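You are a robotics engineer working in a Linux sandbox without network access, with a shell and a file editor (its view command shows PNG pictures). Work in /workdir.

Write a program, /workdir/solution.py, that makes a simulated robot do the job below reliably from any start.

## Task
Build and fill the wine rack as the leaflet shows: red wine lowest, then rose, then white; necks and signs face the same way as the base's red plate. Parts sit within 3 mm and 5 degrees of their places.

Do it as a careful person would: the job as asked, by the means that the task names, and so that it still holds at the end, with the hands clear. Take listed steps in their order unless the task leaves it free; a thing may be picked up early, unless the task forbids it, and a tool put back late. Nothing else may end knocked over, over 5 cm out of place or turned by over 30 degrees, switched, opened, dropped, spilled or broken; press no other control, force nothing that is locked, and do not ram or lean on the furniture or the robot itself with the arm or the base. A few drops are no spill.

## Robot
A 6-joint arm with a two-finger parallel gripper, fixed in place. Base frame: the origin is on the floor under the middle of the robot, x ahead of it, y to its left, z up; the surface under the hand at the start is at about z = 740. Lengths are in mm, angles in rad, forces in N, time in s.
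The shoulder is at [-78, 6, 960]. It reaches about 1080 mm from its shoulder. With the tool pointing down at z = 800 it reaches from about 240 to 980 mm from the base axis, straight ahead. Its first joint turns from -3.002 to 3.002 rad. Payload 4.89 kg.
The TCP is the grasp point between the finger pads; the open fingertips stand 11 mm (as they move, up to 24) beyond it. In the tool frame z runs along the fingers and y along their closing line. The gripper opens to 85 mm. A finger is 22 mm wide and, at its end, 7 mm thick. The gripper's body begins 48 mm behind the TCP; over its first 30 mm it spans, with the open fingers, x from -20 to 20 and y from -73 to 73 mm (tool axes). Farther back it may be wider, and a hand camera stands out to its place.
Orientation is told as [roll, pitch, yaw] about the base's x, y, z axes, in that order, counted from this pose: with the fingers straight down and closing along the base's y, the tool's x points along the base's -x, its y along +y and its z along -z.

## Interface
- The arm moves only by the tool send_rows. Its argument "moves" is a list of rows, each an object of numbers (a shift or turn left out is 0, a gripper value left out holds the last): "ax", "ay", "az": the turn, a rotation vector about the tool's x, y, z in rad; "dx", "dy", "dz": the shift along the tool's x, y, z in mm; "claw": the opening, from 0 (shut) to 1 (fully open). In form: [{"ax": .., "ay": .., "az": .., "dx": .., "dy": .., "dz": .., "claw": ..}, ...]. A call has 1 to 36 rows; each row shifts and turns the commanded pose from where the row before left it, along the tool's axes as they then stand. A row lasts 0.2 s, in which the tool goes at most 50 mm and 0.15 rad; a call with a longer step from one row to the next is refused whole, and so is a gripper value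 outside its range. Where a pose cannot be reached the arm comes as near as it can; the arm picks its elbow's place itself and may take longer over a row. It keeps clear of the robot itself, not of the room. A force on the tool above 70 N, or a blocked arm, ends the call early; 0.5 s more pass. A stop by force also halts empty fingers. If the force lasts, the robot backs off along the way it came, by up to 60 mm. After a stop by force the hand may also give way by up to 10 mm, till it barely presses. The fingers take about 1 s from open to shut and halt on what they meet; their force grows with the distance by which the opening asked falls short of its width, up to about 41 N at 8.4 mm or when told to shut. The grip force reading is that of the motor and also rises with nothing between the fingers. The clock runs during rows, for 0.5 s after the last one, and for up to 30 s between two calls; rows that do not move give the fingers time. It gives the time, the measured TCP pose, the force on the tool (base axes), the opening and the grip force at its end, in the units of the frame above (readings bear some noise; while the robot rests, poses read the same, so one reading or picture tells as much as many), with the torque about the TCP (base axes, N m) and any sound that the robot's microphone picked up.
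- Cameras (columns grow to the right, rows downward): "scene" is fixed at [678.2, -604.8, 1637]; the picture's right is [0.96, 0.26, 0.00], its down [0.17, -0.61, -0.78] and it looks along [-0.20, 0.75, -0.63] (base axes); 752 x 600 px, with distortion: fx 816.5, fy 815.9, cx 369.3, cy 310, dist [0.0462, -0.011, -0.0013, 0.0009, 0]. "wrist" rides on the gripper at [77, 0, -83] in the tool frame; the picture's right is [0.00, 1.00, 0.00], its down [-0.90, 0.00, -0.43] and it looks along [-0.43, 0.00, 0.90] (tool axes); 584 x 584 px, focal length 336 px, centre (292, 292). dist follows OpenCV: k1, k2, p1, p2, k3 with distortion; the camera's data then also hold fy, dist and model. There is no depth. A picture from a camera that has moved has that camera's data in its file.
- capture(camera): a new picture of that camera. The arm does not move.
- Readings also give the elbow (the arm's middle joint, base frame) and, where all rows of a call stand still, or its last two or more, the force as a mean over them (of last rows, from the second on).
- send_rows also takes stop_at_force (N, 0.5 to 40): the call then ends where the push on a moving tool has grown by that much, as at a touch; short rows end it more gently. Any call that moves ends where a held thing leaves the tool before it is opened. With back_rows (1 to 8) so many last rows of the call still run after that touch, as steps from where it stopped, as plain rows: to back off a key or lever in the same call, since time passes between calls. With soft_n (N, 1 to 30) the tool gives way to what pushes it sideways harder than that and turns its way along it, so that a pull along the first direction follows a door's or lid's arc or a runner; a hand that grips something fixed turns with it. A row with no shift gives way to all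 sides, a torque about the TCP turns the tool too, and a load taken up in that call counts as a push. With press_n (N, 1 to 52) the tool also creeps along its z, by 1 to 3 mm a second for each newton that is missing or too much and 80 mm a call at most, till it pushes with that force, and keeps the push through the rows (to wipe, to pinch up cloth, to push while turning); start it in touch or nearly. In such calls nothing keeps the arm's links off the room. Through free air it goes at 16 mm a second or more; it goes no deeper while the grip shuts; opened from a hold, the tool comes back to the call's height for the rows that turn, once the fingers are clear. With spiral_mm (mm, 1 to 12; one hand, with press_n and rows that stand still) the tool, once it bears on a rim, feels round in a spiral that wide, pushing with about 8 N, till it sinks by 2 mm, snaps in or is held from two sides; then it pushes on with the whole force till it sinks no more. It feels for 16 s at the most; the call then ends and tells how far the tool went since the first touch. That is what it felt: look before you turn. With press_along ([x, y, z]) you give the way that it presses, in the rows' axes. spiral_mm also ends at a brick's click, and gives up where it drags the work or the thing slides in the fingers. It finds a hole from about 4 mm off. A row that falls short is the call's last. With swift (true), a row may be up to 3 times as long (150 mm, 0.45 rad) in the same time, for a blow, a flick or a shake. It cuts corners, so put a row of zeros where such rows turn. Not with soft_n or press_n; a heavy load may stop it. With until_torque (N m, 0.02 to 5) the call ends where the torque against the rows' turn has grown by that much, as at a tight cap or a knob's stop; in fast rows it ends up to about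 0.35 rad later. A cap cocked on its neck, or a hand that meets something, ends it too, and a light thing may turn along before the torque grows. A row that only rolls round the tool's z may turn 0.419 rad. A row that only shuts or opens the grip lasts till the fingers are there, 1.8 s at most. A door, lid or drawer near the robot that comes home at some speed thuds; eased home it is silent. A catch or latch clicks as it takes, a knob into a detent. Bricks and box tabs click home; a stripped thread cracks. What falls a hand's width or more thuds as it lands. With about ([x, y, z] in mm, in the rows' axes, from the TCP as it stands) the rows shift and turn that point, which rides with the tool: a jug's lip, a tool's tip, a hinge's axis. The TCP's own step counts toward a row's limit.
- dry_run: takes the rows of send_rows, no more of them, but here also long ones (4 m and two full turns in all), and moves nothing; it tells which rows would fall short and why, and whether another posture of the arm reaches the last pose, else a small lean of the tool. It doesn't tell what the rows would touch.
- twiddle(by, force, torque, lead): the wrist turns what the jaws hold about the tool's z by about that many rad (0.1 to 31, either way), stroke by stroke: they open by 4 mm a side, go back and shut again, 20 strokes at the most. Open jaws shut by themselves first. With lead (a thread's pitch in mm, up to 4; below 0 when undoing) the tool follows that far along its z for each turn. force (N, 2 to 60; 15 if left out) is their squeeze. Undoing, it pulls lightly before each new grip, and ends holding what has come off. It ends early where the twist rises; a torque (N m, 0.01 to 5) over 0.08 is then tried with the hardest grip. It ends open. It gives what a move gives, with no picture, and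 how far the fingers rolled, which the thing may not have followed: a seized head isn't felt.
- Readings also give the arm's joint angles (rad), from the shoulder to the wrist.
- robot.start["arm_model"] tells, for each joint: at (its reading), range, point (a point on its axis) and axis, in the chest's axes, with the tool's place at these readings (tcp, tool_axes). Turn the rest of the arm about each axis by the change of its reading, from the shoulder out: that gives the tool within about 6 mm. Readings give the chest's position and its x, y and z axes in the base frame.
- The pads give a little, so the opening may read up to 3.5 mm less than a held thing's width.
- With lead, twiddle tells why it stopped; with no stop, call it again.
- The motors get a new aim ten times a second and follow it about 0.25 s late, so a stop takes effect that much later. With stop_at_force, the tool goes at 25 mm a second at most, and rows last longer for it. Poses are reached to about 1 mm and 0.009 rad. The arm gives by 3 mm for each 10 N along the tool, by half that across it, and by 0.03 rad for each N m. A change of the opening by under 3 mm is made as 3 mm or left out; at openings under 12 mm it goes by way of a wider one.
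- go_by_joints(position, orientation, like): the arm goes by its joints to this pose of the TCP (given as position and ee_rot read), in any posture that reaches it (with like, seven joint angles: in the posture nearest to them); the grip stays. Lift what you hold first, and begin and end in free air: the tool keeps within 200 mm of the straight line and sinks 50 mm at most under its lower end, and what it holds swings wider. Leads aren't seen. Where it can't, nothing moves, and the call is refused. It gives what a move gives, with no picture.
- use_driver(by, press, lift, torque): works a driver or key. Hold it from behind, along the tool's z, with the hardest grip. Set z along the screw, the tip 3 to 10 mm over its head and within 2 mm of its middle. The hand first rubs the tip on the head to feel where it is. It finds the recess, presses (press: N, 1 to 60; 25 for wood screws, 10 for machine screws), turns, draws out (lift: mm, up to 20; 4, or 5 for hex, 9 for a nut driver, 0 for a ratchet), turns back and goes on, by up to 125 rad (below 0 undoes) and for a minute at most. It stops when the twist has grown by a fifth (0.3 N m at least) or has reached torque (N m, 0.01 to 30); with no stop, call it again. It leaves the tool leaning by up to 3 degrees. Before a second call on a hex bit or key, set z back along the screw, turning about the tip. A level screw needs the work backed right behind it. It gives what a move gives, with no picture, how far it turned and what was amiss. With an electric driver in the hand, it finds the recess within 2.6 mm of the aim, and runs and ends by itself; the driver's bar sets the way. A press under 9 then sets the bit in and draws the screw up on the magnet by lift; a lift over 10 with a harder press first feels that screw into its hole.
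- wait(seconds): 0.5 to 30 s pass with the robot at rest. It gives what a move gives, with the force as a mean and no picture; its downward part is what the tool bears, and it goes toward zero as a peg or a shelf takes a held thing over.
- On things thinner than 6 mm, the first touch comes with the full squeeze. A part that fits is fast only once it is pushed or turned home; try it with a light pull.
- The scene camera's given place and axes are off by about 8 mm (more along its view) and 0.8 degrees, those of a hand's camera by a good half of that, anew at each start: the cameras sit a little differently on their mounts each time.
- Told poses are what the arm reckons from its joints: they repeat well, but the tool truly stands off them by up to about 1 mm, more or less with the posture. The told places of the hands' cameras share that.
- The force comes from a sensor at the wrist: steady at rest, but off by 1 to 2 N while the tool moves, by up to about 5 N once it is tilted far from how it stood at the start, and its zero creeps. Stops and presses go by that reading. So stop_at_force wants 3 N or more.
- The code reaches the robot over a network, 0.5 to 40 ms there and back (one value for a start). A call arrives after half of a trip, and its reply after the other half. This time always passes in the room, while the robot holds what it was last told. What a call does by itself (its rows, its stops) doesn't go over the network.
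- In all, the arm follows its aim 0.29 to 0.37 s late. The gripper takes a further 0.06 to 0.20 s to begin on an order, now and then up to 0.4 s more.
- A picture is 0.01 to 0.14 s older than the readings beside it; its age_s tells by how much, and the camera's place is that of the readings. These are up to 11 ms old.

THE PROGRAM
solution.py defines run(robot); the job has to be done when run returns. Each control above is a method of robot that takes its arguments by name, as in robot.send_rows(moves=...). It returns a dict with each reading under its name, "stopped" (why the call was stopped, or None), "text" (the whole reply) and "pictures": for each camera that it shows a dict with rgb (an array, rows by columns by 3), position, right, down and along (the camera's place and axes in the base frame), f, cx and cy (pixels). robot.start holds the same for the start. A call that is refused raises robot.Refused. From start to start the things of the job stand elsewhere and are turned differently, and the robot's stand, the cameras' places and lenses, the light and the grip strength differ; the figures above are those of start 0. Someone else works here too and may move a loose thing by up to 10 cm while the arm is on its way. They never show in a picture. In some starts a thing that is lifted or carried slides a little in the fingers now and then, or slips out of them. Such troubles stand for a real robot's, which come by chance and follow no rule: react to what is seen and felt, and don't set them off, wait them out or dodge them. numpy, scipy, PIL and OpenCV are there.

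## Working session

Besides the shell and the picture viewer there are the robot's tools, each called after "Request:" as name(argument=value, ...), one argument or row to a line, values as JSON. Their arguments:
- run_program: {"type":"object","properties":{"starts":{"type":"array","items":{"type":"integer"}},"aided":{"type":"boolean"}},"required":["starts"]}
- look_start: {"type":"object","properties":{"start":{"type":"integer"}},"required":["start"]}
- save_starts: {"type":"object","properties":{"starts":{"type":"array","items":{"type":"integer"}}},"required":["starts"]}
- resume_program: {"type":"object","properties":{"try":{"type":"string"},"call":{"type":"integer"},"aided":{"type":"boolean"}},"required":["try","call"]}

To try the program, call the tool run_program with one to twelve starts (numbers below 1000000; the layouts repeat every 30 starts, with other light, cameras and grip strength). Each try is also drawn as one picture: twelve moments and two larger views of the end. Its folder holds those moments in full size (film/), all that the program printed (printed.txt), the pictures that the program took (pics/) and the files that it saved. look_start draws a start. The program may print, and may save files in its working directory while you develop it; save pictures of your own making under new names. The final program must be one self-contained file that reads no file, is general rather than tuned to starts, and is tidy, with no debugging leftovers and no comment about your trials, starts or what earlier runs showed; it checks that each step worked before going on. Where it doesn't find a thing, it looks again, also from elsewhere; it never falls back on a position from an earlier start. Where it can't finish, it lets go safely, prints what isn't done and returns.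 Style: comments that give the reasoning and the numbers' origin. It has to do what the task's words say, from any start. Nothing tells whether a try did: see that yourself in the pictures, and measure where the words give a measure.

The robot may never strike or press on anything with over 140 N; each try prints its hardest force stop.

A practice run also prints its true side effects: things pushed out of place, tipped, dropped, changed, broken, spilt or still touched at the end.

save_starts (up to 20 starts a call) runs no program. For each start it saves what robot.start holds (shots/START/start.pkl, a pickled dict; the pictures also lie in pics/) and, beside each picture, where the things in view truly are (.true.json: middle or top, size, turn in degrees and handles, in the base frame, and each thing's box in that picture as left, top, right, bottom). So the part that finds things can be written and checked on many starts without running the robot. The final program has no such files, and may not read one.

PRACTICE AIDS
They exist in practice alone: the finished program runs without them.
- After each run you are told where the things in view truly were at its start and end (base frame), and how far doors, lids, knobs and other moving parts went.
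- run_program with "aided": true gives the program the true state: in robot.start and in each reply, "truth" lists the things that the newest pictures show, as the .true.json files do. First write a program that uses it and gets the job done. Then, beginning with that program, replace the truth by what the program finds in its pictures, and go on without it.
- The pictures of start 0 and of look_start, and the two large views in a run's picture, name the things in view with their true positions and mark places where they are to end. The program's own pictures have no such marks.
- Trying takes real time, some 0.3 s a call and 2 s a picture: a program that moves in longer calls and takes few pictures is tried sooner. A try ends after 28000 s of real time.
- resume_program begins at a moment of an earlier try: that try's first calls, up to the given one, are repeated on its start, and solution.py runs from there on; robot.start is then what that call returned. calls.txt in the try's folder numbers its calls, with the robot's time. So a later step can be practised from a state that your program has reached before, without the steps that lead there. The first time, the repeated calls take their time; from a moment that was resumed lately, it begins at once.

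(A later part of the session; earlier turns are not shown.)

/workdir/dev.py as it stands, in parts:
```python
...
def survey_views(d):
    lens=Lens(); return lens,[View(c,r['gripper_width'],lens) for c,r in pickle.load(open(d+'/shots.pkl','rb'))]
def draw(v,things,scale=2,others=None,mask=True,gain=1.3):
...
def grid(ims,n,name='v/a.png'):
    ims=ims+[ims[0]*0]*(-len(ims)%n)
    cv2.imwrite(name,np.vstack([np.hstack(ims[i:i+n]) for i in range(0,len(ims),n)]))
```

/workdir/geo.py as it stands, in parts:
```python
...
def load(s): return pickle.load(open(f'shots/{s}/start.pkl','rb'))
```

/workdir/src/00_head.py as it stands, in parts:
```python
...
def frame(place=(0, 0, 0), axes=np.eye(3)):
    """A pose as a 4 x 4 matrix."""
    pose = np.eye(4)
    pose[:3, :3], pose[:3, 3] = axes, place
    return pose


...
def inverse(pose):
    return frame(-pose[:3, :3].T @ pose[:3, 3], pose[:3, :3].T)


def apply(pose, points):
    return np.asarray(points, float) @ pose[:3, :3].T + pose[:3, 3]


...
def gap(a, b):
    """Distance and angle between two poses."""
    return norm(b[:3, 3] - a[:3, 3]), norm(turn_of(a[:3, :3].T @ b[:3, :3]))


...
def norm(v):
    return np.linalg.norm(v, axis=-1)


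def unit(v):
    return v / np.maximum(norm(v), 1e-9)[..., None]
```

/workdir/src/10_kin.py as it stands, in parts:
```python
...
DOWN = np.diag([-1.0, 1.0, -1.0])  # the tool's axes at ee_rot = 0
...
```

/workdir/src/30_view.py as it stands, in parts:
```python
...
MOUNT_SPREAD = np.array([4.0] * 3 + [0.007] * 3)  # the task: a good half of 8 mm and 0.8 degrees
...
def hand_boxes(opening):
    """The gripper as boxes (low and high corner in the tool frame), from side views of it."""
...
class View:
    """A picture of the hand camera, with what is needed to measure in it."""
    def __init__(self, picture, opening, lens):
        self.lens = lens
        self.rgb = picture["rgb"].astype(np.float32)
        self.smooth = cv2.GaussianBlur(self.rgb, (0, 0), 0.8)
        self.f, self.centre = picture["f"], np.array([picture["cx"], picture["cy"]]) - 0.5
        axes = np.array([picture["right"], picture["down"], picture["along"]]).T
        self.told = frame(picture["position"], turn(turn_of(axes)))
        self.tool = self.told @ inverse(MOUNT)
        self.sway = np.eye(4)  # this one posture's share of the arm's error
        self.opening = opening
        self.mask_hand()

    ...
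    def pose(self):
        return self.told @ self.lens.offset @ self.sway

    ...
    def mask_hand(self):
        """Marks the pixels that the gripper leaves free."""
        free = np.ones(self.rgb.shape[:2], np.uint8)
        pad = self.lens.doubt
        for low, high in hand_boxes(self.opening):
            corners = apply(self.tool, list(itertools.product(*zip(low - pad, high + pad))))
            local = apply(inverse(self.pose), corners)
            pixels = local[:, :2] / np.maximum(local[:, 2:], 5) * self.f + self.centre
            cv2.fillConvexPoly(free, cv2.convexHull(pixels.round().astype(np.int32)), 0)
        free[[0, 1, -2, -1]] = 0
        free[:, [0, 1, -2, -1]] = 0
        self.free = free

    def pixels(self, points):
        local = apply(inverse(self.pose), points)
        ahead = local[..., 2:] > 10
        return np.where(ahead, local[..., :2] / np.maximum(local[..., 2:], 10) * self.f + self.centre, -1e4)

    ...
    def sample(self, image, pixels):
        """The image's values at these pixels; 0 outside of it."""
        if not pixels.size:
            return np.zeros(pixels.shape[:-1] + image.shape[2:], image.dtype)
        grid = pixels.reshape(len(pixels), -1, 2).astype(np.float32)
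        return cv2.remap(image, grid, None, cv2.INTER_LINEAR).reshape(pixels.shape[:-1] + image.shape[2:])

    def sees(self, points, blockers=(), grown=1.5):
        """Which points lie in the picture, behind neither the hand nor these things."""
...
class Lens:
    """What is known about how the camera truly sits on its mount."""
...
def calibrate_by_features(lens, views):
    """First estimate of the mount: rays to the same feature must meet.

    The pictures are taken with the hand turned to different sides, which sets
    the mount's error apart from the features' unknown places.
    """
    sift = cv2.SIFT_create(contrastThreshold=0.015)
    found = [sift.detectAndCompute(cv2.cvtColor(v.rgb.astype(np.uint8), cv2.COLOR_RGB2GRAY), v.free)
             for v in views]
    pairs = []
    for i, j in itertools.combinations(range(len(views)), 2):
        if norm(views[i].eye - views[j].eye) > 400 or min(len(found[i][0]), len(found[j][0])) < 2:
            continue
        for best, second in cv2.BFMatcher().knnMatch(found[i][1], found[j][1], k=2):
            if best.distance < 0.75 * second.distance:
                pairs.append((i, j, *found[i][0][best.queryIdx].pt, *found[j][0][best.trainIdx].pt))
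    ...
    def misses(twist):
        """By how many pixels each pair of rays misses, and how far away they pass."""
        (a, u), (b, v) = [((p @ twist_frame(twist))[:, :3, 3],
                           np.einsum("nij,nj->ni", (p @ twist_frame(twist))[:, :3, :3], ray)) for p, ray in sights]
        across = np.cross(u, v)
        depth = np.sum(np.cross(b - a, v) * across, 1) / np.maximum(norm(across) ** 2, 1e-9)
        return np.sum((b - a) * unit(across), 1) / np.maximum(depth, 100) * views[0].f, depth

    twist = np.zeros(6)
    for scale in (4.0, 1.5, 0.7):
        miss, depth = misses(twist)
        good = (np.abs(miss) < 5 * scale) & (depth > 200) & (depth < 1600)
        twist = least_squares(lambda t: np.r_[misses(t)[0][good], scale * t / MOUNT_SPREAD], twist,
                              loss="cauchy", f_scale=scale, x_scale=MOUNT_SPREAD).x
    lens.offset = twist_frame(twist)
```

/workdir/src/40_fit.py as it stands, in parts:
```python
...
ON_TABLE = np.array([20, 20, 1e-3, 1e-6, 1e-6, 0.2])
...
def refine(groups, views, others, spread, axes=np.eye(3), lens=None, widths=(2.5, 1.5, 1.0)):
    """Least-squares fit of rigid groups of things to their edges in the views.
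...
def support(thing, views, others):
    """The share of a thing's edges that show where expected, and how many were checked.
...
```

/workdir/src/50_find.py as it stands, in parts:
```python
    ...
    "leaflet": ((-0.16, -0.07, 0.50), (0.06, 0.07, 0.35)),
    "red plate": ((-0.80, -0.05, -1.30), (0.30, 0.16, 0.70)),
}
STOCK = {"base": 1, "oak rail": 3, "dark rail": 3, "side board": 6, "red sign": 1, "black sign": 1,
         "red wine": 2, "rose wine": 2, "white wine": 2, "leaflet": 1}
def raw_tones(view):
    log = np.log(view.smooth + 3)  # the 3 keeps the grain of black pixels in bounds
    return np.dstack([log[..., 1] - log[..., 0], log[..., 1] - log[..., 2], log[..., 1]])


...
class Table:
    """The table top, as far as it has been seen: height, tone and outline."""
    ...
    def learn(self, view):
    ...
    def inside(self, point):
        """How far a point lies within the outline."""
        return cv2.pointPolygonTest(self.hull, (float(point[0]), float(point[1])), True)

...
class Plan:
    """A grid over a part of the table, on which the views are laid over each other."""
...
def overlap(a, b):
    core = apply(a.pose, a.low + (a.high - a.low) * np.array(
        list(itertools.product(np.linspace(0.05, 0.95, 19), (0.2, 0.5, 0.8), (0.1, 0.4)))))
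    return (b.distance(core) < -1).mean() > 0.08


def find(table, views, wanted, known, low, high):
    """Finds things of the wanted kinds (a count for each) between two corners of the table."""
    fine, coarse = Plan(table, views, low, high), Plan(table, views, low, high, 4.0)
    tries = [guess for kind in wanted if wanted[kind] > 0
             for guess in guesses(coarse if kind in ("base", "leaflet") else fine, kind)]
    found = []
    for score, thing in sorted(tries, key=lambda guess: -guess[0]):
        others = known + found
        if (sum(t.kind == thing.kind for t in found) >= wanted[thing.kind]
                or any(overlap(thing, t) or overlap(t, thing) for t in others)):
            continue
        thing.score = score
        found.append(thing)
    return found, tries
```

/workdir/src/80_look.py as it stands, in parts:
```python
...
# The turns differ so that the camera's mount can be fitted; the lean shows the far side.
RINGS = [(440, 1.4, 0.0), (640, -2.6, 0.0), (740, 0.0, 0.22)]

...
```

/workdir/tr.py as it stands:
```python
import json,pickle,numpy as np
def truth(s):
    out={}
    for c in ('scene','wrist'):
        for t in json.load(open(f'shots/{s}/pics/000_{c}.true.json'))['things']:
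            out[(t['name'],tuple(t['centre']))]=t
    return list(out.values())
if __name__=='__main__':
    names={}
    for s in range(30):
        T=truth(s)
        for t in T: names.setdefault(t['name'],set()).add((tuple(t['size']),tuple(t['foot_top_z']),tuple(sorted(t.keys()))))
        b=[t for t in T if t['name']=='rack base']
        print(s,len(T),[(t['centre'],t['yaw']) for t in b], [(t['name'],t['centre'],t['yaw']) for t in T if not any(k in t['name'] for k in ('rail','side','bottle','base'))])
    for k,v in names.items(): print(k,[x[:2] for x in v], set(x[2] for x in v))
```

Request:
run_program(
  starts=[64,72,84,89],
)

```text
start 64: the program ran to its end; ended at 42 s after 27 calls; force stops 0; side effects: none; picture: runs/010_start64/film.png
truly, at the start (base frame, mm): rack base middle [415.0, 598.0, 758.0], turned -37.0 degrees; dark neck rail middle [159.0, 859.0, 762.0], turned -46.0 degrees; oak bottle rail middle [100.0, 728.0, 758.0], turned -44.0 degrees; red wine quarter bottle middle [739.0, 434.0, 834.0], turned -69.0 degrees; red wine quarter bottle middle [842.0, 301.0, 834.0], turned -61.0 degrees; pale side board middle [490.0, 421.0, 773.0], turned 55.0 degrees; pale side board middle [544.0, 394.0, 773.0], turned 50.0 degrees; dark neck rail middle [255.0, 834.0, 762.0], turned -49.0 degrees; oak bottle rail middle [145.0, 740.0, 758.0], turned -49.0 degrees; rose wine quarter bottle middle [388.0, 414.0, 834.0], turned -46.0 degrees; rose wine quarter bottle middle [644.0, 558.0, 834.0], turned -169.0 degrees; pale side board middle [572.0, 354.0, 773.0], turned 50.0 degrees; pale side board middle [605.0, 327.0, 773.0], turned 42.0 degrees; dark neck rail middle [416.0, 890.0, 762.0], turned -41.0 degrees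; oak bottle rail middle [176.0, 785.0, 758.0], turned -44.0 degrees; white wine quarter bottle middle [743.0, 635.0, 834.0], turned 119.0 degrees
truly, at the end (base frame, mm): rack base middle [415.0, 598.0, 758.0], turned -37.0 degrees; dark neck rail middle [159.0, 859.0, 762.0], turned -46.0 degrees; oak bottle rail middle [100.0, 728.0, 758.0], turned -44.0 degrees; red wine quarter bottle middle [739.0, 434.0, 834.0], turned -69.0 degrees; red wine quarter bottle middle [842.0, 301.0, 834.0], turned -61.0 degrees; pale side board middle [490.0, 421.0, 773.0], turned 55.0 degrees; pale side board middle [544.0, 394.0, 773.0], turned 50.0 degrees; dark neck rail middle [255.0, 834.0, 762.0], turned -49.0 degrees; oak bottle rail middle [145.0, 740.0, 758.0], turned -49.0 degrees; rose wine quarter bottle middle [388.0, 414.0, 834.0], turned -46.0 degrees; rose wine quarter bottle middle [644.0, 558.0, 834.0], turned -169.0 degrees; pale side board middle [572.0, 354.0, 773.0], turned 50.0 degrees; pale side board middle [605.0, 327.0, 773.0], turned 42.0 degrees; dark neck rail middle [416.0, 890.0, 762.0], turned -41.0 degrees; oak bottle rail middle [176.0, 785.0, 758.0], turned -44.0 degrees; white wine quarter bottle middle [743.0, 635.0, 834.0], turned 119.0 degrees
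13 42.4

start 72: the program ran to its end; ended at 44 s after 30 calls; force stops 0; side effects: none; picture: runs/010_start72/film.png
truly, at the start (base frame, mm): rack base middle [538.0, 545.0, 758.0], turned -51.0 degrees; dark neck rail middle [304.0, 730.0, 762.0], turned -47.0 degrees; oak bottle rail middle [193.0, 647.0, 758.0], turned -45.0 degrees; red wine quarter bottle middle [889.0, 351.0, 834.0], turned 177.0 degrees; red wine quarter bottle middle [790.0, 336.0, 834.0], turned 134.0 degrees; pale side board middle [579.0, 342.0, 773.0], turned 50.0 degrees; pale side board middle [605.0, 307.0, 773.0], turned 46.0 degrees; dark neck rail middle [231.0, 541.0, 762.0], turned -46.0 degrees; oak bottle rail middle [221.0, 667.0, 758.0], turned -45.0 degrees; rose wine quarter bottle middle [754.0, 428.0, 834.0], turned -78.0 degrees; rose wine quarter bottle middle [689.0, 677.0, 834.0], turned -17.0 degrees; pale side board middle [639.0, 287.0, 773.0], turned 40.0 degrees; pale side board middle [673.0, 266.0, 773.0], turned 45.0 degrees; dark neck rail middle [379.0, 827.0, 762.0], turned -28.0 degrees; oak bottle rail middle [269.0, 686.0, 758.0], turned 127.0 degrees; white wine quarter bottle middle [862.0, 111.0, 834.0], turned -31.0 degrees
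truly, at the end (base frame, mm): rack base middle [538.0, 545.0, 758.0], turned -51.0 degrees; dark neck rail middle [304.0, 730.0, 762.0], turned -47.0 degrees; red wine quarter bottle middle [889.0, 351.0, 834.0], turned 177.0 degrees; red wine quarter bottle middle [790.0, 336.0, 834.0], turned 134.0 degrees; pale side board middle [579.0, 342.0, 773.0], turned 50.0 degrees; pale side board middle [605.0, 307.0, 773.0], turned 46.0 degrees; oak bottle rail middle [221.0, 667.0, 758.0], turned -45.0 degrees; rose wine quarter bottle middle [754.0, 428.0, 834.0], turned -78.0 degrees; rose wine quarter bottle middle [689.0, 677.0, 834.0], turned -17.0 degrees; pale side board middle [639.0, 287.0, 773.0], turned 40.0 degrees; pale side board middle [673.0, 266.0, 773.0], turned 45.0 degrees; dark neck rail middle [379.0, 827.0, 762.0], turned -28.0 degrees; oak bottle rail middle [269.0, 686.0, 758.0], turned 127.0 degrees; white wine quarter bottle middle [862.0, 111.0, 834.0], turned -31.0 degrees; white wine quarter bottle middle [861.0, 586.0, 834.0], turned -120.0 degrees; pale side board middle [698.0, 218.0, 773.0], turned 48.0 degrees
15 44.3

start 84: the program crashed; ended at 24 s after 15 calls; force stops 0; side effects: none; picture: runs/010_start84/film.png
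truly, at the start (base frame, mm): rack base middle [622.0, 546.0, 758.0], turned 48.0 degrees; dark neck rail middle [306.0, 642.0, 762.0], turned -65.0 degrees; oak bottle rail middle [254.0, 576.0, 758.0], turned -45.0 degrees; red wine quarter bottle middle [997.0, 196.0, 834.0], turned 170.0 degrees; red wine quarter bottle middle [910.0, 82.0, 834.0], turned -54.0 degrees; pale side board middle [635.0, 254.0, 773.0], turned 44.0 degrees; pale side board middle [670.0, 222.0, 773.0], turned 46.0 degrees; oak bottle rail middle [494.0, 371.0, 758.0], turned -71.0 degrees; rose wine quarter bottle middle [840.0, 402.0, 834.0], turned -1.0 degrees; rose wine quarter bottle middle [784.0, 472.0, 834.0], turned 101.0 degrees; pale side board middle [716.0, 211.0, 773.0], turned 49.0 degrees; pale side board middle [740.0, 165.0, 773.0], turned 40.0 degrees; dark neck rail middle [455.0, 556.0, 762.0], turned -137.0 degrees; oak bottle rail middle [160.0, 605.0, 758.0], turned 136.0 degrees; white wine quarter bottle middle [1028.0, 376.0, 834.0], turned 166.0 degrees; white wine quarter bottle middle [765.0, 348.0, 834.0], turned -62.0 degrees
truly, at the end (base frame, mm): rack base middle [622.0, 546.0, 758.0], turned 48.0 degrees; dark neck rail middle [306.0, 642.0, 762.0], turned -65.0 degrees; oak bottle rail middle [254.0, 576.0, 758.0], turned -45.0 degrees; red wine quarter bottle middle [997.0, 196.0, 834.0], turned 170.0 degrees; red wine quarter bottle middle [910.0, 82.0, 834.0], turned -54.0 degrees; pale side board middle [635.0, 254.0, 773.0], turned 44.0 degrees; pale side board middle [670.0, 222.0, 773.0], turned 46.0 degrees; dark neck rail middle [365.0, 729.0, 762.0], turned -43.0 degrees; oak bottle rail middle [494.0, 371.0, 758.0], turned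 -71.0 degrees; rose wine quarter bottle middle [840.0, 402.0, 834.0], turned -1.0 degrees; rose wine quarter bottle middle [784.0, 472.0, 834.0], turned 101.0 degrees; pale side board middle [716.0, 211.0, 773.0], turned 49.0 degrees; pale side board middle [740.0, 165.0, 773.0], turned 40.0 degrees; dark neck rail middle [455.0, 556.0, 762.0], turned -137.0 degrees; oak bottle rail middle [160.0, 605.0, 758.0], turned 136.0 degrees; white wine quarter bottle middle [1028.0, 376.0, 834.0], turned 166.0 degrees
7 23.5
Traceback (most recent call last):
  File "solution.py", line 1090, in run
    try: sc.survey()
         ~~~~~~~~~^^
  File "solution.py", line 1078, in survey
    return self.tour(poses, (TALLEST,))
           ~~~~~~~~~^^^^^^^^^^^^^^^^^^^
  File "solution.py", line 1066, in tour
    self.arm.follow(legs, MAX_OPENING)
    ~~~~~~~~~~~~~~~^^^^^^^^^^^^^^^^^^^
  File "solution.py", line 873, in follow
    raise Setback("the arm fell short of its aim")
<run_path>.Setback: the arm fell short of its aim

start 89: the program ran to its end; ended at 54 s after 36 calls; force stops 0; side effects: none; picture: runs/010_start89/film.png
truly, at the start (base frame, mm): rack base middle [639.0, 668.0, 758.0], turned 48.0 degrees; dark neck rail middle [208.0, 682.0, 762.0], turned -46.0 degrees; oak bottle rail middle [85.0, 578.0, 758.0], turned -44.0 degrees; red wine quarter bottle middle [384.0, 369.0, 834.0], turned -145.0 degrees; red wine quarter bottle middle [792.0, 311.0, 834.0], turned 177.0 degrees; pale side board middle [446.0, 319.0, 773.0], turned 33.0 degrees; pale side board middle [495.0, 275.0, 773.0], turned 39.0 degrees; dark neck rail middle [220.0, 730.0, 762.0], turned -49.0 degrees; oak bottle rail middle [146.0, 604.0, 758.0], turned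 -48.0 degrees; rose wine quarter bottle middle [845.0, 512.0, 834.0], turned -150.0 degrees; rose wine quarter bottle middle [608.0, 408.0, 834.0], turned 90.0 degrees; pale side board middle [525.0, 230.0, 773.0], turned 45.0 degrees; pale side board middle [553.0, 198.0, 773.0], turned 53.0 degrees; dark neck rail middle [265.0, 770.0, 762.0], turned -47.0 degrees; oak bottle rail middle [142.0, 681.0, 758.0], turned -45.0 degrees; white wine quarter bottle middle [724.0, 415.0, 834.0], turned -123.0 degrees
truly, at the end (base frame, mm): rack base middle [639.0, 668.0, 758.0], turned 48.0 degrees; dark neck rail middle [208.0, 682.0, 762.0], turned -46.0 degrees; oak bottle rail middle [85.0, 578.0, 758.0], turned -44.0 degrees; red wine quarter bottle middle [384.0, 369.0, 834.0], turned -145.0 degrees; red wine quarter bottle middle [792.0, 311.0, 834.0], turned 177.0 degrees; pale side board middle [446.0, 319.0, 773.0], turned 33.0 degrees; pale side board middle [495.0, 275.0, 773.0], turned 39.0 degrees; dark neck rail middle [220.0, 730.0, 762.0], turned -49.0 degrees; oak bottle rail middle [146.0, 604.0, 758.0], turned -48.0 degrees; rose wine quarter bottle middle [845.0, 512.0, 834.0], turned -150.0 degrees; rose wine quarter bottle middle [608.0, 408.0, 834.0], turned 90.0 degrees; pale side board middle [525.0, 230.0, 773.0], turned 45.0 degrees; pale side board middle [553.0, 198.0, 773.0], turned 53.0 degrees; dark neck rail middle [265.0, 770.0, 762.0], turned -47.0 degrees; oak bottle rail middle [142.0, 681.0, 758.0], turned -45.0 degrees; white wine quarter bottle middle [724.0, 415.0, 834.0], turned -123.0 degrees
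18 54.2
```

```bash
cd /workdir && ls runs/010_start84; tail -4 runs/010_start84/calls.txt | cut -c1-900; cat > t9.py <<'E'
from dev import *
for d in sys.argv[1:]:
    lens,views=survey_views(d)
    calibrate_by_features(lens,views)
    table=Table(740.)
    for v in views: table.learn(v)
    found,tries=find(table,views,STOCK,[],table.hull.min(0),table.hull.max(0))
    refine([[t] for t in found],views,found,ON_TABLE,lens=lens,widths=(3,2,1.2,1))
    print(d,len(found),lens.offset[:3,3],' | '.join(f"{k[:7]} "+' '.join(f"{t.score:.2f}/{support(t,views,found)[0]:.2f}" for t in found if t.kind==k)+f" ({max([sc for sc,t in tries if t.kind==k and t not in found]+[0]):.2f})" for k in STOCK))
    pickle.dump(([(t.kind,t.pose) for t in found],table.hull,lens.offset),open(f'lay/{d.split("start")[1]}.pkl','wb'))
E
mkdir -p lay; python t9.py runs/010_start{64,72,89}; python - <<'E'
import pickle,numpy as np
S=pickle.load(open('/workdir/runs/010_start84/shots.pkl','rb'))
for c,r in S[-2:]: print(r['position'],r['ee_rot'],r['joint angles'])
E
```

```text
calls.txt
film
film.png
pics
printed.txt
shots.pkl
solution.py
12 17.4 s capture
13 19.9 s send_rows
14 19.9 s capture
15 23.5 s send_rows
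runs/010_start64 22 [ -2.282  19.291 -30.322] base 0.33/0.36 (0.11) | oak rai 0.61/0.25 0.46/0.20 0.39/0.21 (0.29) | dark ra 0.43/0.26 0.42/0.29 0.24/0.29 (0.27) | side bo 0.25/0.32 0.23/0.37 0.22/0.37 0.21/0.32 0.20/0.00 0.20/0.10 (0.20) | red sig 0.34/0.26 (0.08) | black s 0.43/0.39 (0.19) | red win 0.45/0.30 0.44/0.28 (0.13) | rose wi 0.54/0.29 0.34/0.49 (0.29) | white w 0.30/0.37 0.30/0.29 (0.16) | leaflet 0.50/0.64 (0.45)
runs/010_start72 22 [ 0.452 -1.141  6.899] base 0.89/0.89 (0.15) | oak rai 0.86/0.79 0.86/0.84 0.83/0.85 (0.34) | dark ra 0.85/0.96 0.54/0.90 0.46/0.95 (0.34) | side bo 0.99/0.94 0.99/0.91 0.99/0.92 0.98/0.92 0.98/0.92 0.92/0.93 (0.25) | red sig 0.91/1.00 (0.16) | black s 0.79/0.96 (0.20) | red win 0.99/0.68 0.95/0.63 (0.00) | rose wi 0.98/0.73 0.90/0.81 (0.00) | white w 0.91/0.75 0.87/0.75 (0.00) | leaflet 0.94/0.72 (0.57)
runs/010_start89 22 [-5.238 -2.983 -0.8  ] base 0.78/0.83 (0.13) | oak rai 0.90/0.87 0.86/0.88 0.78/0.86 (0.35) | dark ra 0.80/0.96 0.78/0.95 0.76/0.98 (0.31) | side bo 0.94/0.95 0.92/0.91 0.92/0.94 0.91/0.97 0.90/0.96 0.90/0.94 (0.26) | red sig 0.85/0.99 (0.13) | black s 0.47/0.93 (0.38) | red win 0.94/0.67 0.65/0.66 (0.00) | rose wi 0.96/0.72 0.93/0.79 (0.00) | white w 0.95/0.68 0.83/0.80 (0.00) | leaflet 0.98/0.64 (0.62)
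[443.4, 740.4, 1186.2] [-0.002, -0.229, 1.092] [0.92, 0.801, 0.0, 0.394, 1.421, 1.534, -0.168]
[254.1, 810.3, 1186.0] [0.0, -0.218, 1.337] [1.162, 0.812, 0.0, 0.37, 1.398, 1.534, -0.169]
```

```bash
cd /workdir && python - <<'E'
from dev import *
for s in (64,72,89):
    S=pickle.load(open(f'/workdir/runs/010_start{s}/shots.pkl','rb'))
    print(s)
    for c,r in S:
        P=frame(r['position'],Rotation.from_euler('xyz',r['ee_rot']).as_matrix()@DOWN)
        v=View(c,85,Lens())
        print(np.round(r['position']),np.round(r['joint angles'][3],2),np.round(r['joint angles'][6],2),np.round(gap(P,v.tool),3),c.get('age_s'),end=' ;')
lens,views=survey_views('runs/010_start64')
grid([cv2.resize(draw(v,[],1,mask=False),(292,292),interpolation=cv2.INTER_AREA) for v in views],5)
E
```

```text
64
[ 187.  561. 1167.] 1.33 2.29 [0.338 0.001] 0.043 ;[ 337.  503. 1168.] 1.34 2.3 [0.51  0.001] 0.022 ;[ 467.  406. 1167.] 1.33 2.29 [0.398 0.001] 0.021 ;[ 563.  278. 1167.] 1.34 2.29 [0.36  0.002] 0.033 ;[ 620.  126. 1167.] 1.34 2.29 [0.226 0.002] 0.035 ;[ 633.  -33. 1167.] 1.33 2.3 [0.311 0.001] 0.03 ;[ 889.  100. 1187.] 0.35 -0.17 [0.225 0.001] 0.02 ;[ 841.  296. 1187.] 0.34 -0.17 [0.251 0.001] 0.034 ;[ 745.  475. 1186.] 0.37 -0.17 [0.249 0.001] 0.047 ;[ 611.  626. 1186.] 0.35 -0.16 [0.173 0.001] 0.036 ;[ 443.  739. 1186.] 0.4 -0.17 [0.441 0.001] 0.026 ;[ 254.  811. 1186.] 0.35 -0.17 [0.24  0.001] 0.025 ;[  53.  835. 1186.] 0.36 -0.16 [0.184 0.001] 0.034 ;72
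[ 512.  -81. 1168.] 1.62 -1.53 [0.173 0.002] 0.033 ;[ 888. -102. 1186.] 0.36 -0.17 [0.074 0.001] 0.019 ;[ 888.  100. 1187.] 0.38 -0.17 [0.052 0.002] 0.039 ;[ 840.  296. 1187.] 0.35 -0.17 [0.091 0.002] 0.024 ;[ 745.  475. 1187.] 0.36 -0.16 [0.27  0.001] 0.042 ;[ 610.  626. 1188.] 0.38 -0.17 [0.33  0.002] 0.027 ;[ 444.  740. 1186.] 0.35 -0.17 [0.264 0.002] 0.045 ;[ 254.  812. 1186.] 0.36 -0.16 [0.222 0.001] 0.03 ;[  52.  833. 1187.] 0.36 -0.17 [0.208 0.002] 0.014 ;[ 189.  562. 1166.] 1.34 2.28 [0.366 0.001] 0.024 ;[ 338.  503. 1168.] 1.33 2.3 [0.305 0.001] 0.022 ;[ 466.  406. 1167.] 1.34 2.29 [0.43  0.001] 0.03 ;[ 564.  277. 1168.] 1.33 2.3 [0.231 0.001] 0.038 ;[ 621.  127. 1168.] 1.33 2.29 [0.274 0.001] 0.023 ;[ 634.  -33. 1167.] 1.34 2.3 [0.138 0.001] 0.031 ;89
[ 187.  561. 1167.] 1.34 2.29 [0.501 0.003] 0.043 ;[ 338.  503. 1167.] 1.33 2.3 [0.576 0.003] 0.047 ;[ 467.  407. 1167.] 1.33 2.29 [0.366 0.004] 0.028 ;[ 563.  278. 1167.] 1.34 2.29 [0.394 0.004] 0.042 ;[ 621.  127. 1167.] 1.33 2.29 [0.335 0.002] 0.022 ;[ 635.  -33. 1167.] 1.34 2.29 [0.398 0.003] 0.036 ;[ 889.   99. 1186.] 0.34 -0.16 [0.304 0.003] 0.043 ;[ 839.  296. 1186.] 0.36 -0.17 [0.247 0.004] 0.027 ;[ 746.  475. 1187.] 0.38 -0.17 [0.691 0.004] 0.04 ;[ 610.  626. 1186.] 0.35 -0.17 [0.32  0.002] 0.03 ;[ 443.  741. 1186.] 0.38 -0.17 [0.4   0.003] 0.043 ;[ 254.  811. 1188.] 0.35 -0.17 [0.508 0.003] 0.023 ;[  53.  834. 1187.] 0.38 -0.17 [0.651 0.003] 0.046 ;[-148.  808. 1186.] 0.37 -0.17 [0.303 0.004] 0.033 ;[ 111.  456. 1170.] 1.62 -1.52 [0.422 0.003] 0.016 ;[ 289.  398. 1167.] 1.62 -1.53 [0.354 0.002] 0.019 ;[ 427.  275. 1168.] 1.62 -1.53 [0.294 0.004] 0.022 ;[  27.  574. 1165.] 1.33 2.29 [0.174 0.004] 0.032 ;
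```

View /workdir/v/a.png

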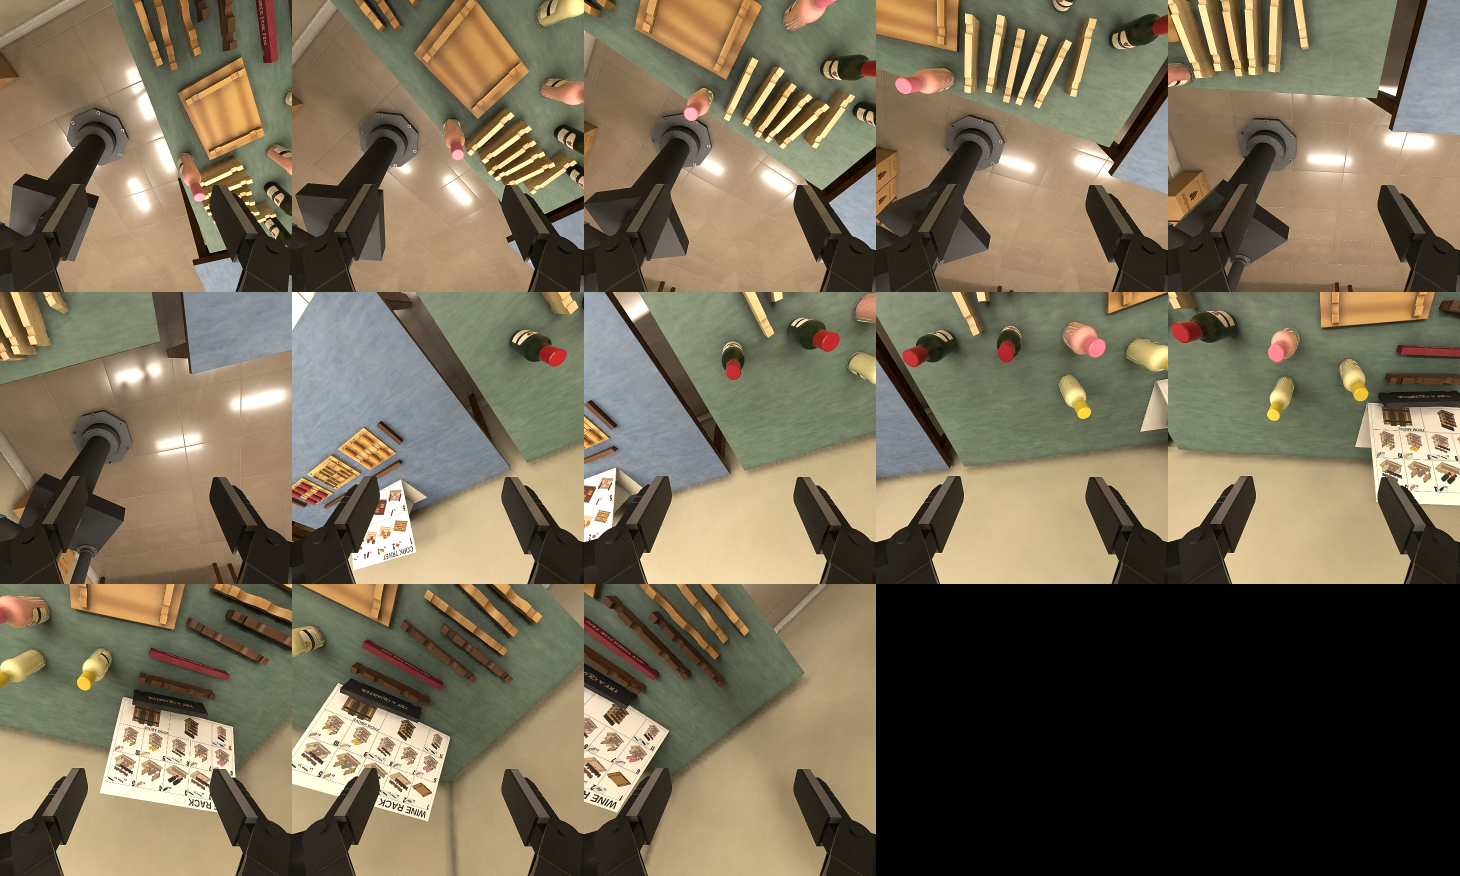

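```bash
cd /workdir && python - <<'E'
s=open('src/30_view.py').read()
s=s.replace("""        twist = least_squares(lambda t: np.r_[misses(t)[0][good], scale * t / MOUNT_SPREAD], twist,
                              loss="cauchy", f_scale=scale, x_scale=MOUNT_SPREAD).x
""","""
        def costs(t):  # a false match counts little more than a poor one; the task's spread holds the rest
            return np.r_[np.arctan(misses(t)[0][good] / scale), 2 * t / MOUNT_SPREAD]

        twist = least_squares(costs, twist, x_scale=MOUNT_SPREAD).x
""")
s=s.replace('''    def pixels(self, points):
''','''    def mask(self, points):
        """Takes the convex body with these corners out of the free pixels."""
        local = apply(inverse(self.pose), points)
        pixels = local[:, :2] / np.maximum(local[:, 2:], 5) * self.f + self.centre
        cv2.fillConvexPoly(self.free, cv2.convexHull(pixels.round().astype(np.int32)), 0)

    def pixels(self, points):
''')
a=s.index('        free = np.ones(self.rgb.shape[:2], np.uint8)'); b=s.index('    def mask(self, points)')
s=s[:a]+'''        self.free = np.pad(np.ones(np.subtract(self.smooth.shape[:2], 4), np.uint8), 2)
        pad = self.lens.doubt
        for low, high in hand_boxes(self.opening):
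            self.mask(apply(self.tool, list(itertools.product(*zip(low - pad, high + pad)))))

'''+s[b:]
s=s.replace('''        self.rgb = picture["rgb"].astype(np.float32)
        self.smooth = cv2.GaussianBlur(self.rgb, (0, 0), 0.8)''','''        self.rgb = np.ascontiguousarray(picture["rgb"], np.uint8)
        self.smooth = cv2.GaussianBlur(self.rgb.astype(np.float32), (0, 0), 0.8)''')
s=s.replace("v.rgb.astype(np.uint8)","v.rgb")
open('src/30_view.py','w').write(s)

s=open('src/50_find.py').read()
s=s.replace('''    "red plate": ((-0.80, -0.05, -1.30), (0.30, 0.16, 0.70)),
''','')
a=s.index('def find(table')
s=s[:a]+'''def fits(thing, views, others):
    """Whether a thing's edges show where it is thought to be.

    A bar in its right place shows over 0.7 of them and one in a wrong place under
    0.4; glass and paper have fainter edges.
    """
    return support(thing, views, others)[0] > (0.35 if thing.is_bottle or thing.kind == "leaflet" else 0.55)


def find(table, views, wanted, known, low, high, lens=None):
    """Finds things of the wanted kinds (a count for each) between two corners of the table."""
    fine, coarse = Plan(table, views, low, high), Plan(table, views, low, high, 4.0)
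    tries = [guess for kind in wanted if wanted[kind] > 0
             for guess in guesses(coarse if kind in ("base", "leaflet") else fine, kind)]
    tries = [thing for score, thing in sorted(tries, key=lambda guess: -guess[0])
             if score > 0.25 and table.inside(thing.pose[:3, 3]) > 0]
    found = []
    for _ in range(3):  # where the best guess fails the check, the next best gets its turn
        new = []
        for thing in tries:
            if (sum(t.kind == thing.kind for t in found + new) < wanted[thing.kind]
                    and not any(overlap(thing, t) or overlap(t, thing) for t in known + found + new)):
                new.append(thing)
        if not new:
            break
        tries = [t for t in tries if t not in new]
        refine([[t] for t in found + new], views, known + found + new, ON_TABLE, lens=lens, widths=(3, 2, 1.2, 1))
        found += [t for t in new if fits(t, views, known + found + new)]
    return found


def face_marks(table, thing, views, others):
    """How strongly the -y and the +y face show the red plate or the lettering (1 is the threshold).

    None stands for a face that no view shows well enough.
    """
    is_base = thing.kind == "base"
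    x, z = np.meshgrid(np.arange(-54.0, 55, 1.5), (6.0, 9.0, 12.0) if is_base else np.arange(9, thing.high[2] - 4, 2))
    marks = []
    for side in (-1, 1):
        points = apply(thing.pose, np.dstack([x, np.full(x.shape, side * thing.high[1]), z]))
        normal, values = side * thing.pose[:3, 1], []
        for view in views:
            toward = view.eye - points.mean((0, 1))
            if normal @ unit(toward) * view.f / norm(toward) < 0.25:  # pixels for each mm up the face
                continue
            rows = view.sees(points.reshape(-1, 3), [t for t in others if t is not thing], 2).reshape(x.shape).all(1)
            if rows.mean() < 0.65:
                continue
            tones = view.sample(raw_tones(view), view.pixels(points[rows])) - table.tone
            if is_base:  # wood and table have about 0 in this measure, the plate about 0.9
                values.append(-np.median(tones[..., :2].sum(-1)) / 0.4)
            else:  # letters ripple the brightness along their line
                values.append((tones[..., 2] - cv2.blur(tones[..., 2], (9, 1))).std(1).max() / 0.045)
        marks.append(float(np.median(values)) if values else None)
    return marks


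'''
open('src/50_find.py','w').write(s)
s=open('src/80_look.py').read()
s=s.replace("RINGS = [(440, 1.4, 0.0), (640, -2.6, 0.0), (740, 0.0, 0.22)]","RINGS = [(440, 1.4, 0.0), (590, -0.9, 0.0), (790, 2.5, 0.0), (720, 0.0, 0.25)]")
s=s.replace("180","210")
open('src/80_look.py','w').write(s)
E
cat > t9.py <<'E'
from dev import *
for d in sys.argv[1:]:
    lens,views=survey_views(d)
    calibrate_by_features(lens,views); o=lens.offset[:3,3].copy()
    lens.doubt=3
    for v in views: v.mask_hand()
    table=Table(740.)
    for v in views: table.learn(v)
    found=find(table,views,STOCK,[],table.hull.min(0),table.hull.max(0),lens)
    print(d[-7:],len(found),[k for k in STOCK if sum(t.kind==k for t in found)<STOCK[k]],o.round(1),lens.offset[:3,3].round(1),[(t.kind[:3],[m and round(m,2) for m in face_marks(table,t,views,found)],round(t.pose[:2,1]@unit(t.pose[:2,3]),1)) for t in found if t.kind in('base','red sign','black sign')])
    pickle.dump(([(t.kind,t.pose) for t in found],table.hull,lens.offset),open(f'lay/{d.split("start")[1]}.pkl','wb'))
E
python t9.py runs/010_start{64,72,89} runs/009_start*
```

```text
start64 22 [] [-1.2  1.7  0.1] [-0.9 -3.2  3.2] [('red', [None, 7.6], -0.9), ('bas', [None, None], -1.0), ('bla', [None, 7.44], -1.0)]
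start72 22 [] [0.4 1.4 1.3] [ 0.4 -1.   7. ] [('red', [None, None], -0.9), ('bas', [None, None], -1.0), ('bla', [None, 7.42], -0.8)]
start89 22 [] [-4.5 -3.5  0.7] [-5.2 -3.  -0.8] [('red', [0.91, 3.48], 0.4), ('bas', [None, None], -0.0), ('bla', [None, 7.22], -0.9)]
start30 22 [] [ 1.1  3.4 -1.1] [ 1.9  5.5 -3.2] [('red', [None, 2.97], -0.9), ('bas', [None, 1.67], 0.1), ('bla', [None, 3.01], -0.8)]
start31 22 [] [ 5.   2.4 -0.8] [ 4.8  0.9 -4.8] [('red', [None, 3.69], -0.8), ('bas', [-0.01, 1.75], 0.4), ('bla', [None, 4.85], -0.8)]
start34 22 [] [ 4.1  2.6 -0.3] [ 4.2  4.8 -5.5] [('red', [None, 5.34], -0.9), ('bas', [None, None], -1.0), ('bla', [None, None], -1.0)]
start40 22 [] [ 3.6 -0.7 -1.4] [ 3.9 -0.6 -0.4] [('red', [None, None], -1.0), ('bas', [None, None], 0.4), ('bla', [None, 3.97], -0.9)]
start42 21 ['white wine'] [4.4 1.8 1.6] [5.  1.4 4.2] [('red', [None, None], -0.9), ('bas', [None, None], -1.0), ('bla', [None, None], -0.8)]
start43 22 [] [0.2 5.3 0.6] [0.1 4.  3.8] [('red', [None, 0.4], -0.9), ('bas', [None, None], -1.0), ('bla', [None, 5.4], -0.9)]
start46 22 [] [ 1.4 -0.3  0.8] [1.9 0.3 1.3] [('red', [None, 3.77], -0.8), ('bas', [None, 1.62], 0.3), ('bla', [None, 5.66], -1.0)]
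start49 22 [] [ 2.4 -1.4  0.2] [ 2.2 -1.9  3.5] [('red', [None, None], -0.9), ('bas', [None, None], -1.0), ('bla', [None, 6.06], -0.8)]
start54 21 ['white wine'] [-1.7  2.3  0.6] [-1.9  2.1  1.4] [('red', [None, 3.86], -1.0), ('bas', [None, None], -0.1), ('bla', [None, 6.71], -1.0)]
start59 22 [] [-0.2  1.7  0.4] [0.1 1.9 2.5] [('red', [0.33, 3.97], 0.4), ('bas', [None, None], -0.0), ('bla', [None, 4.26], -0.9)]
```

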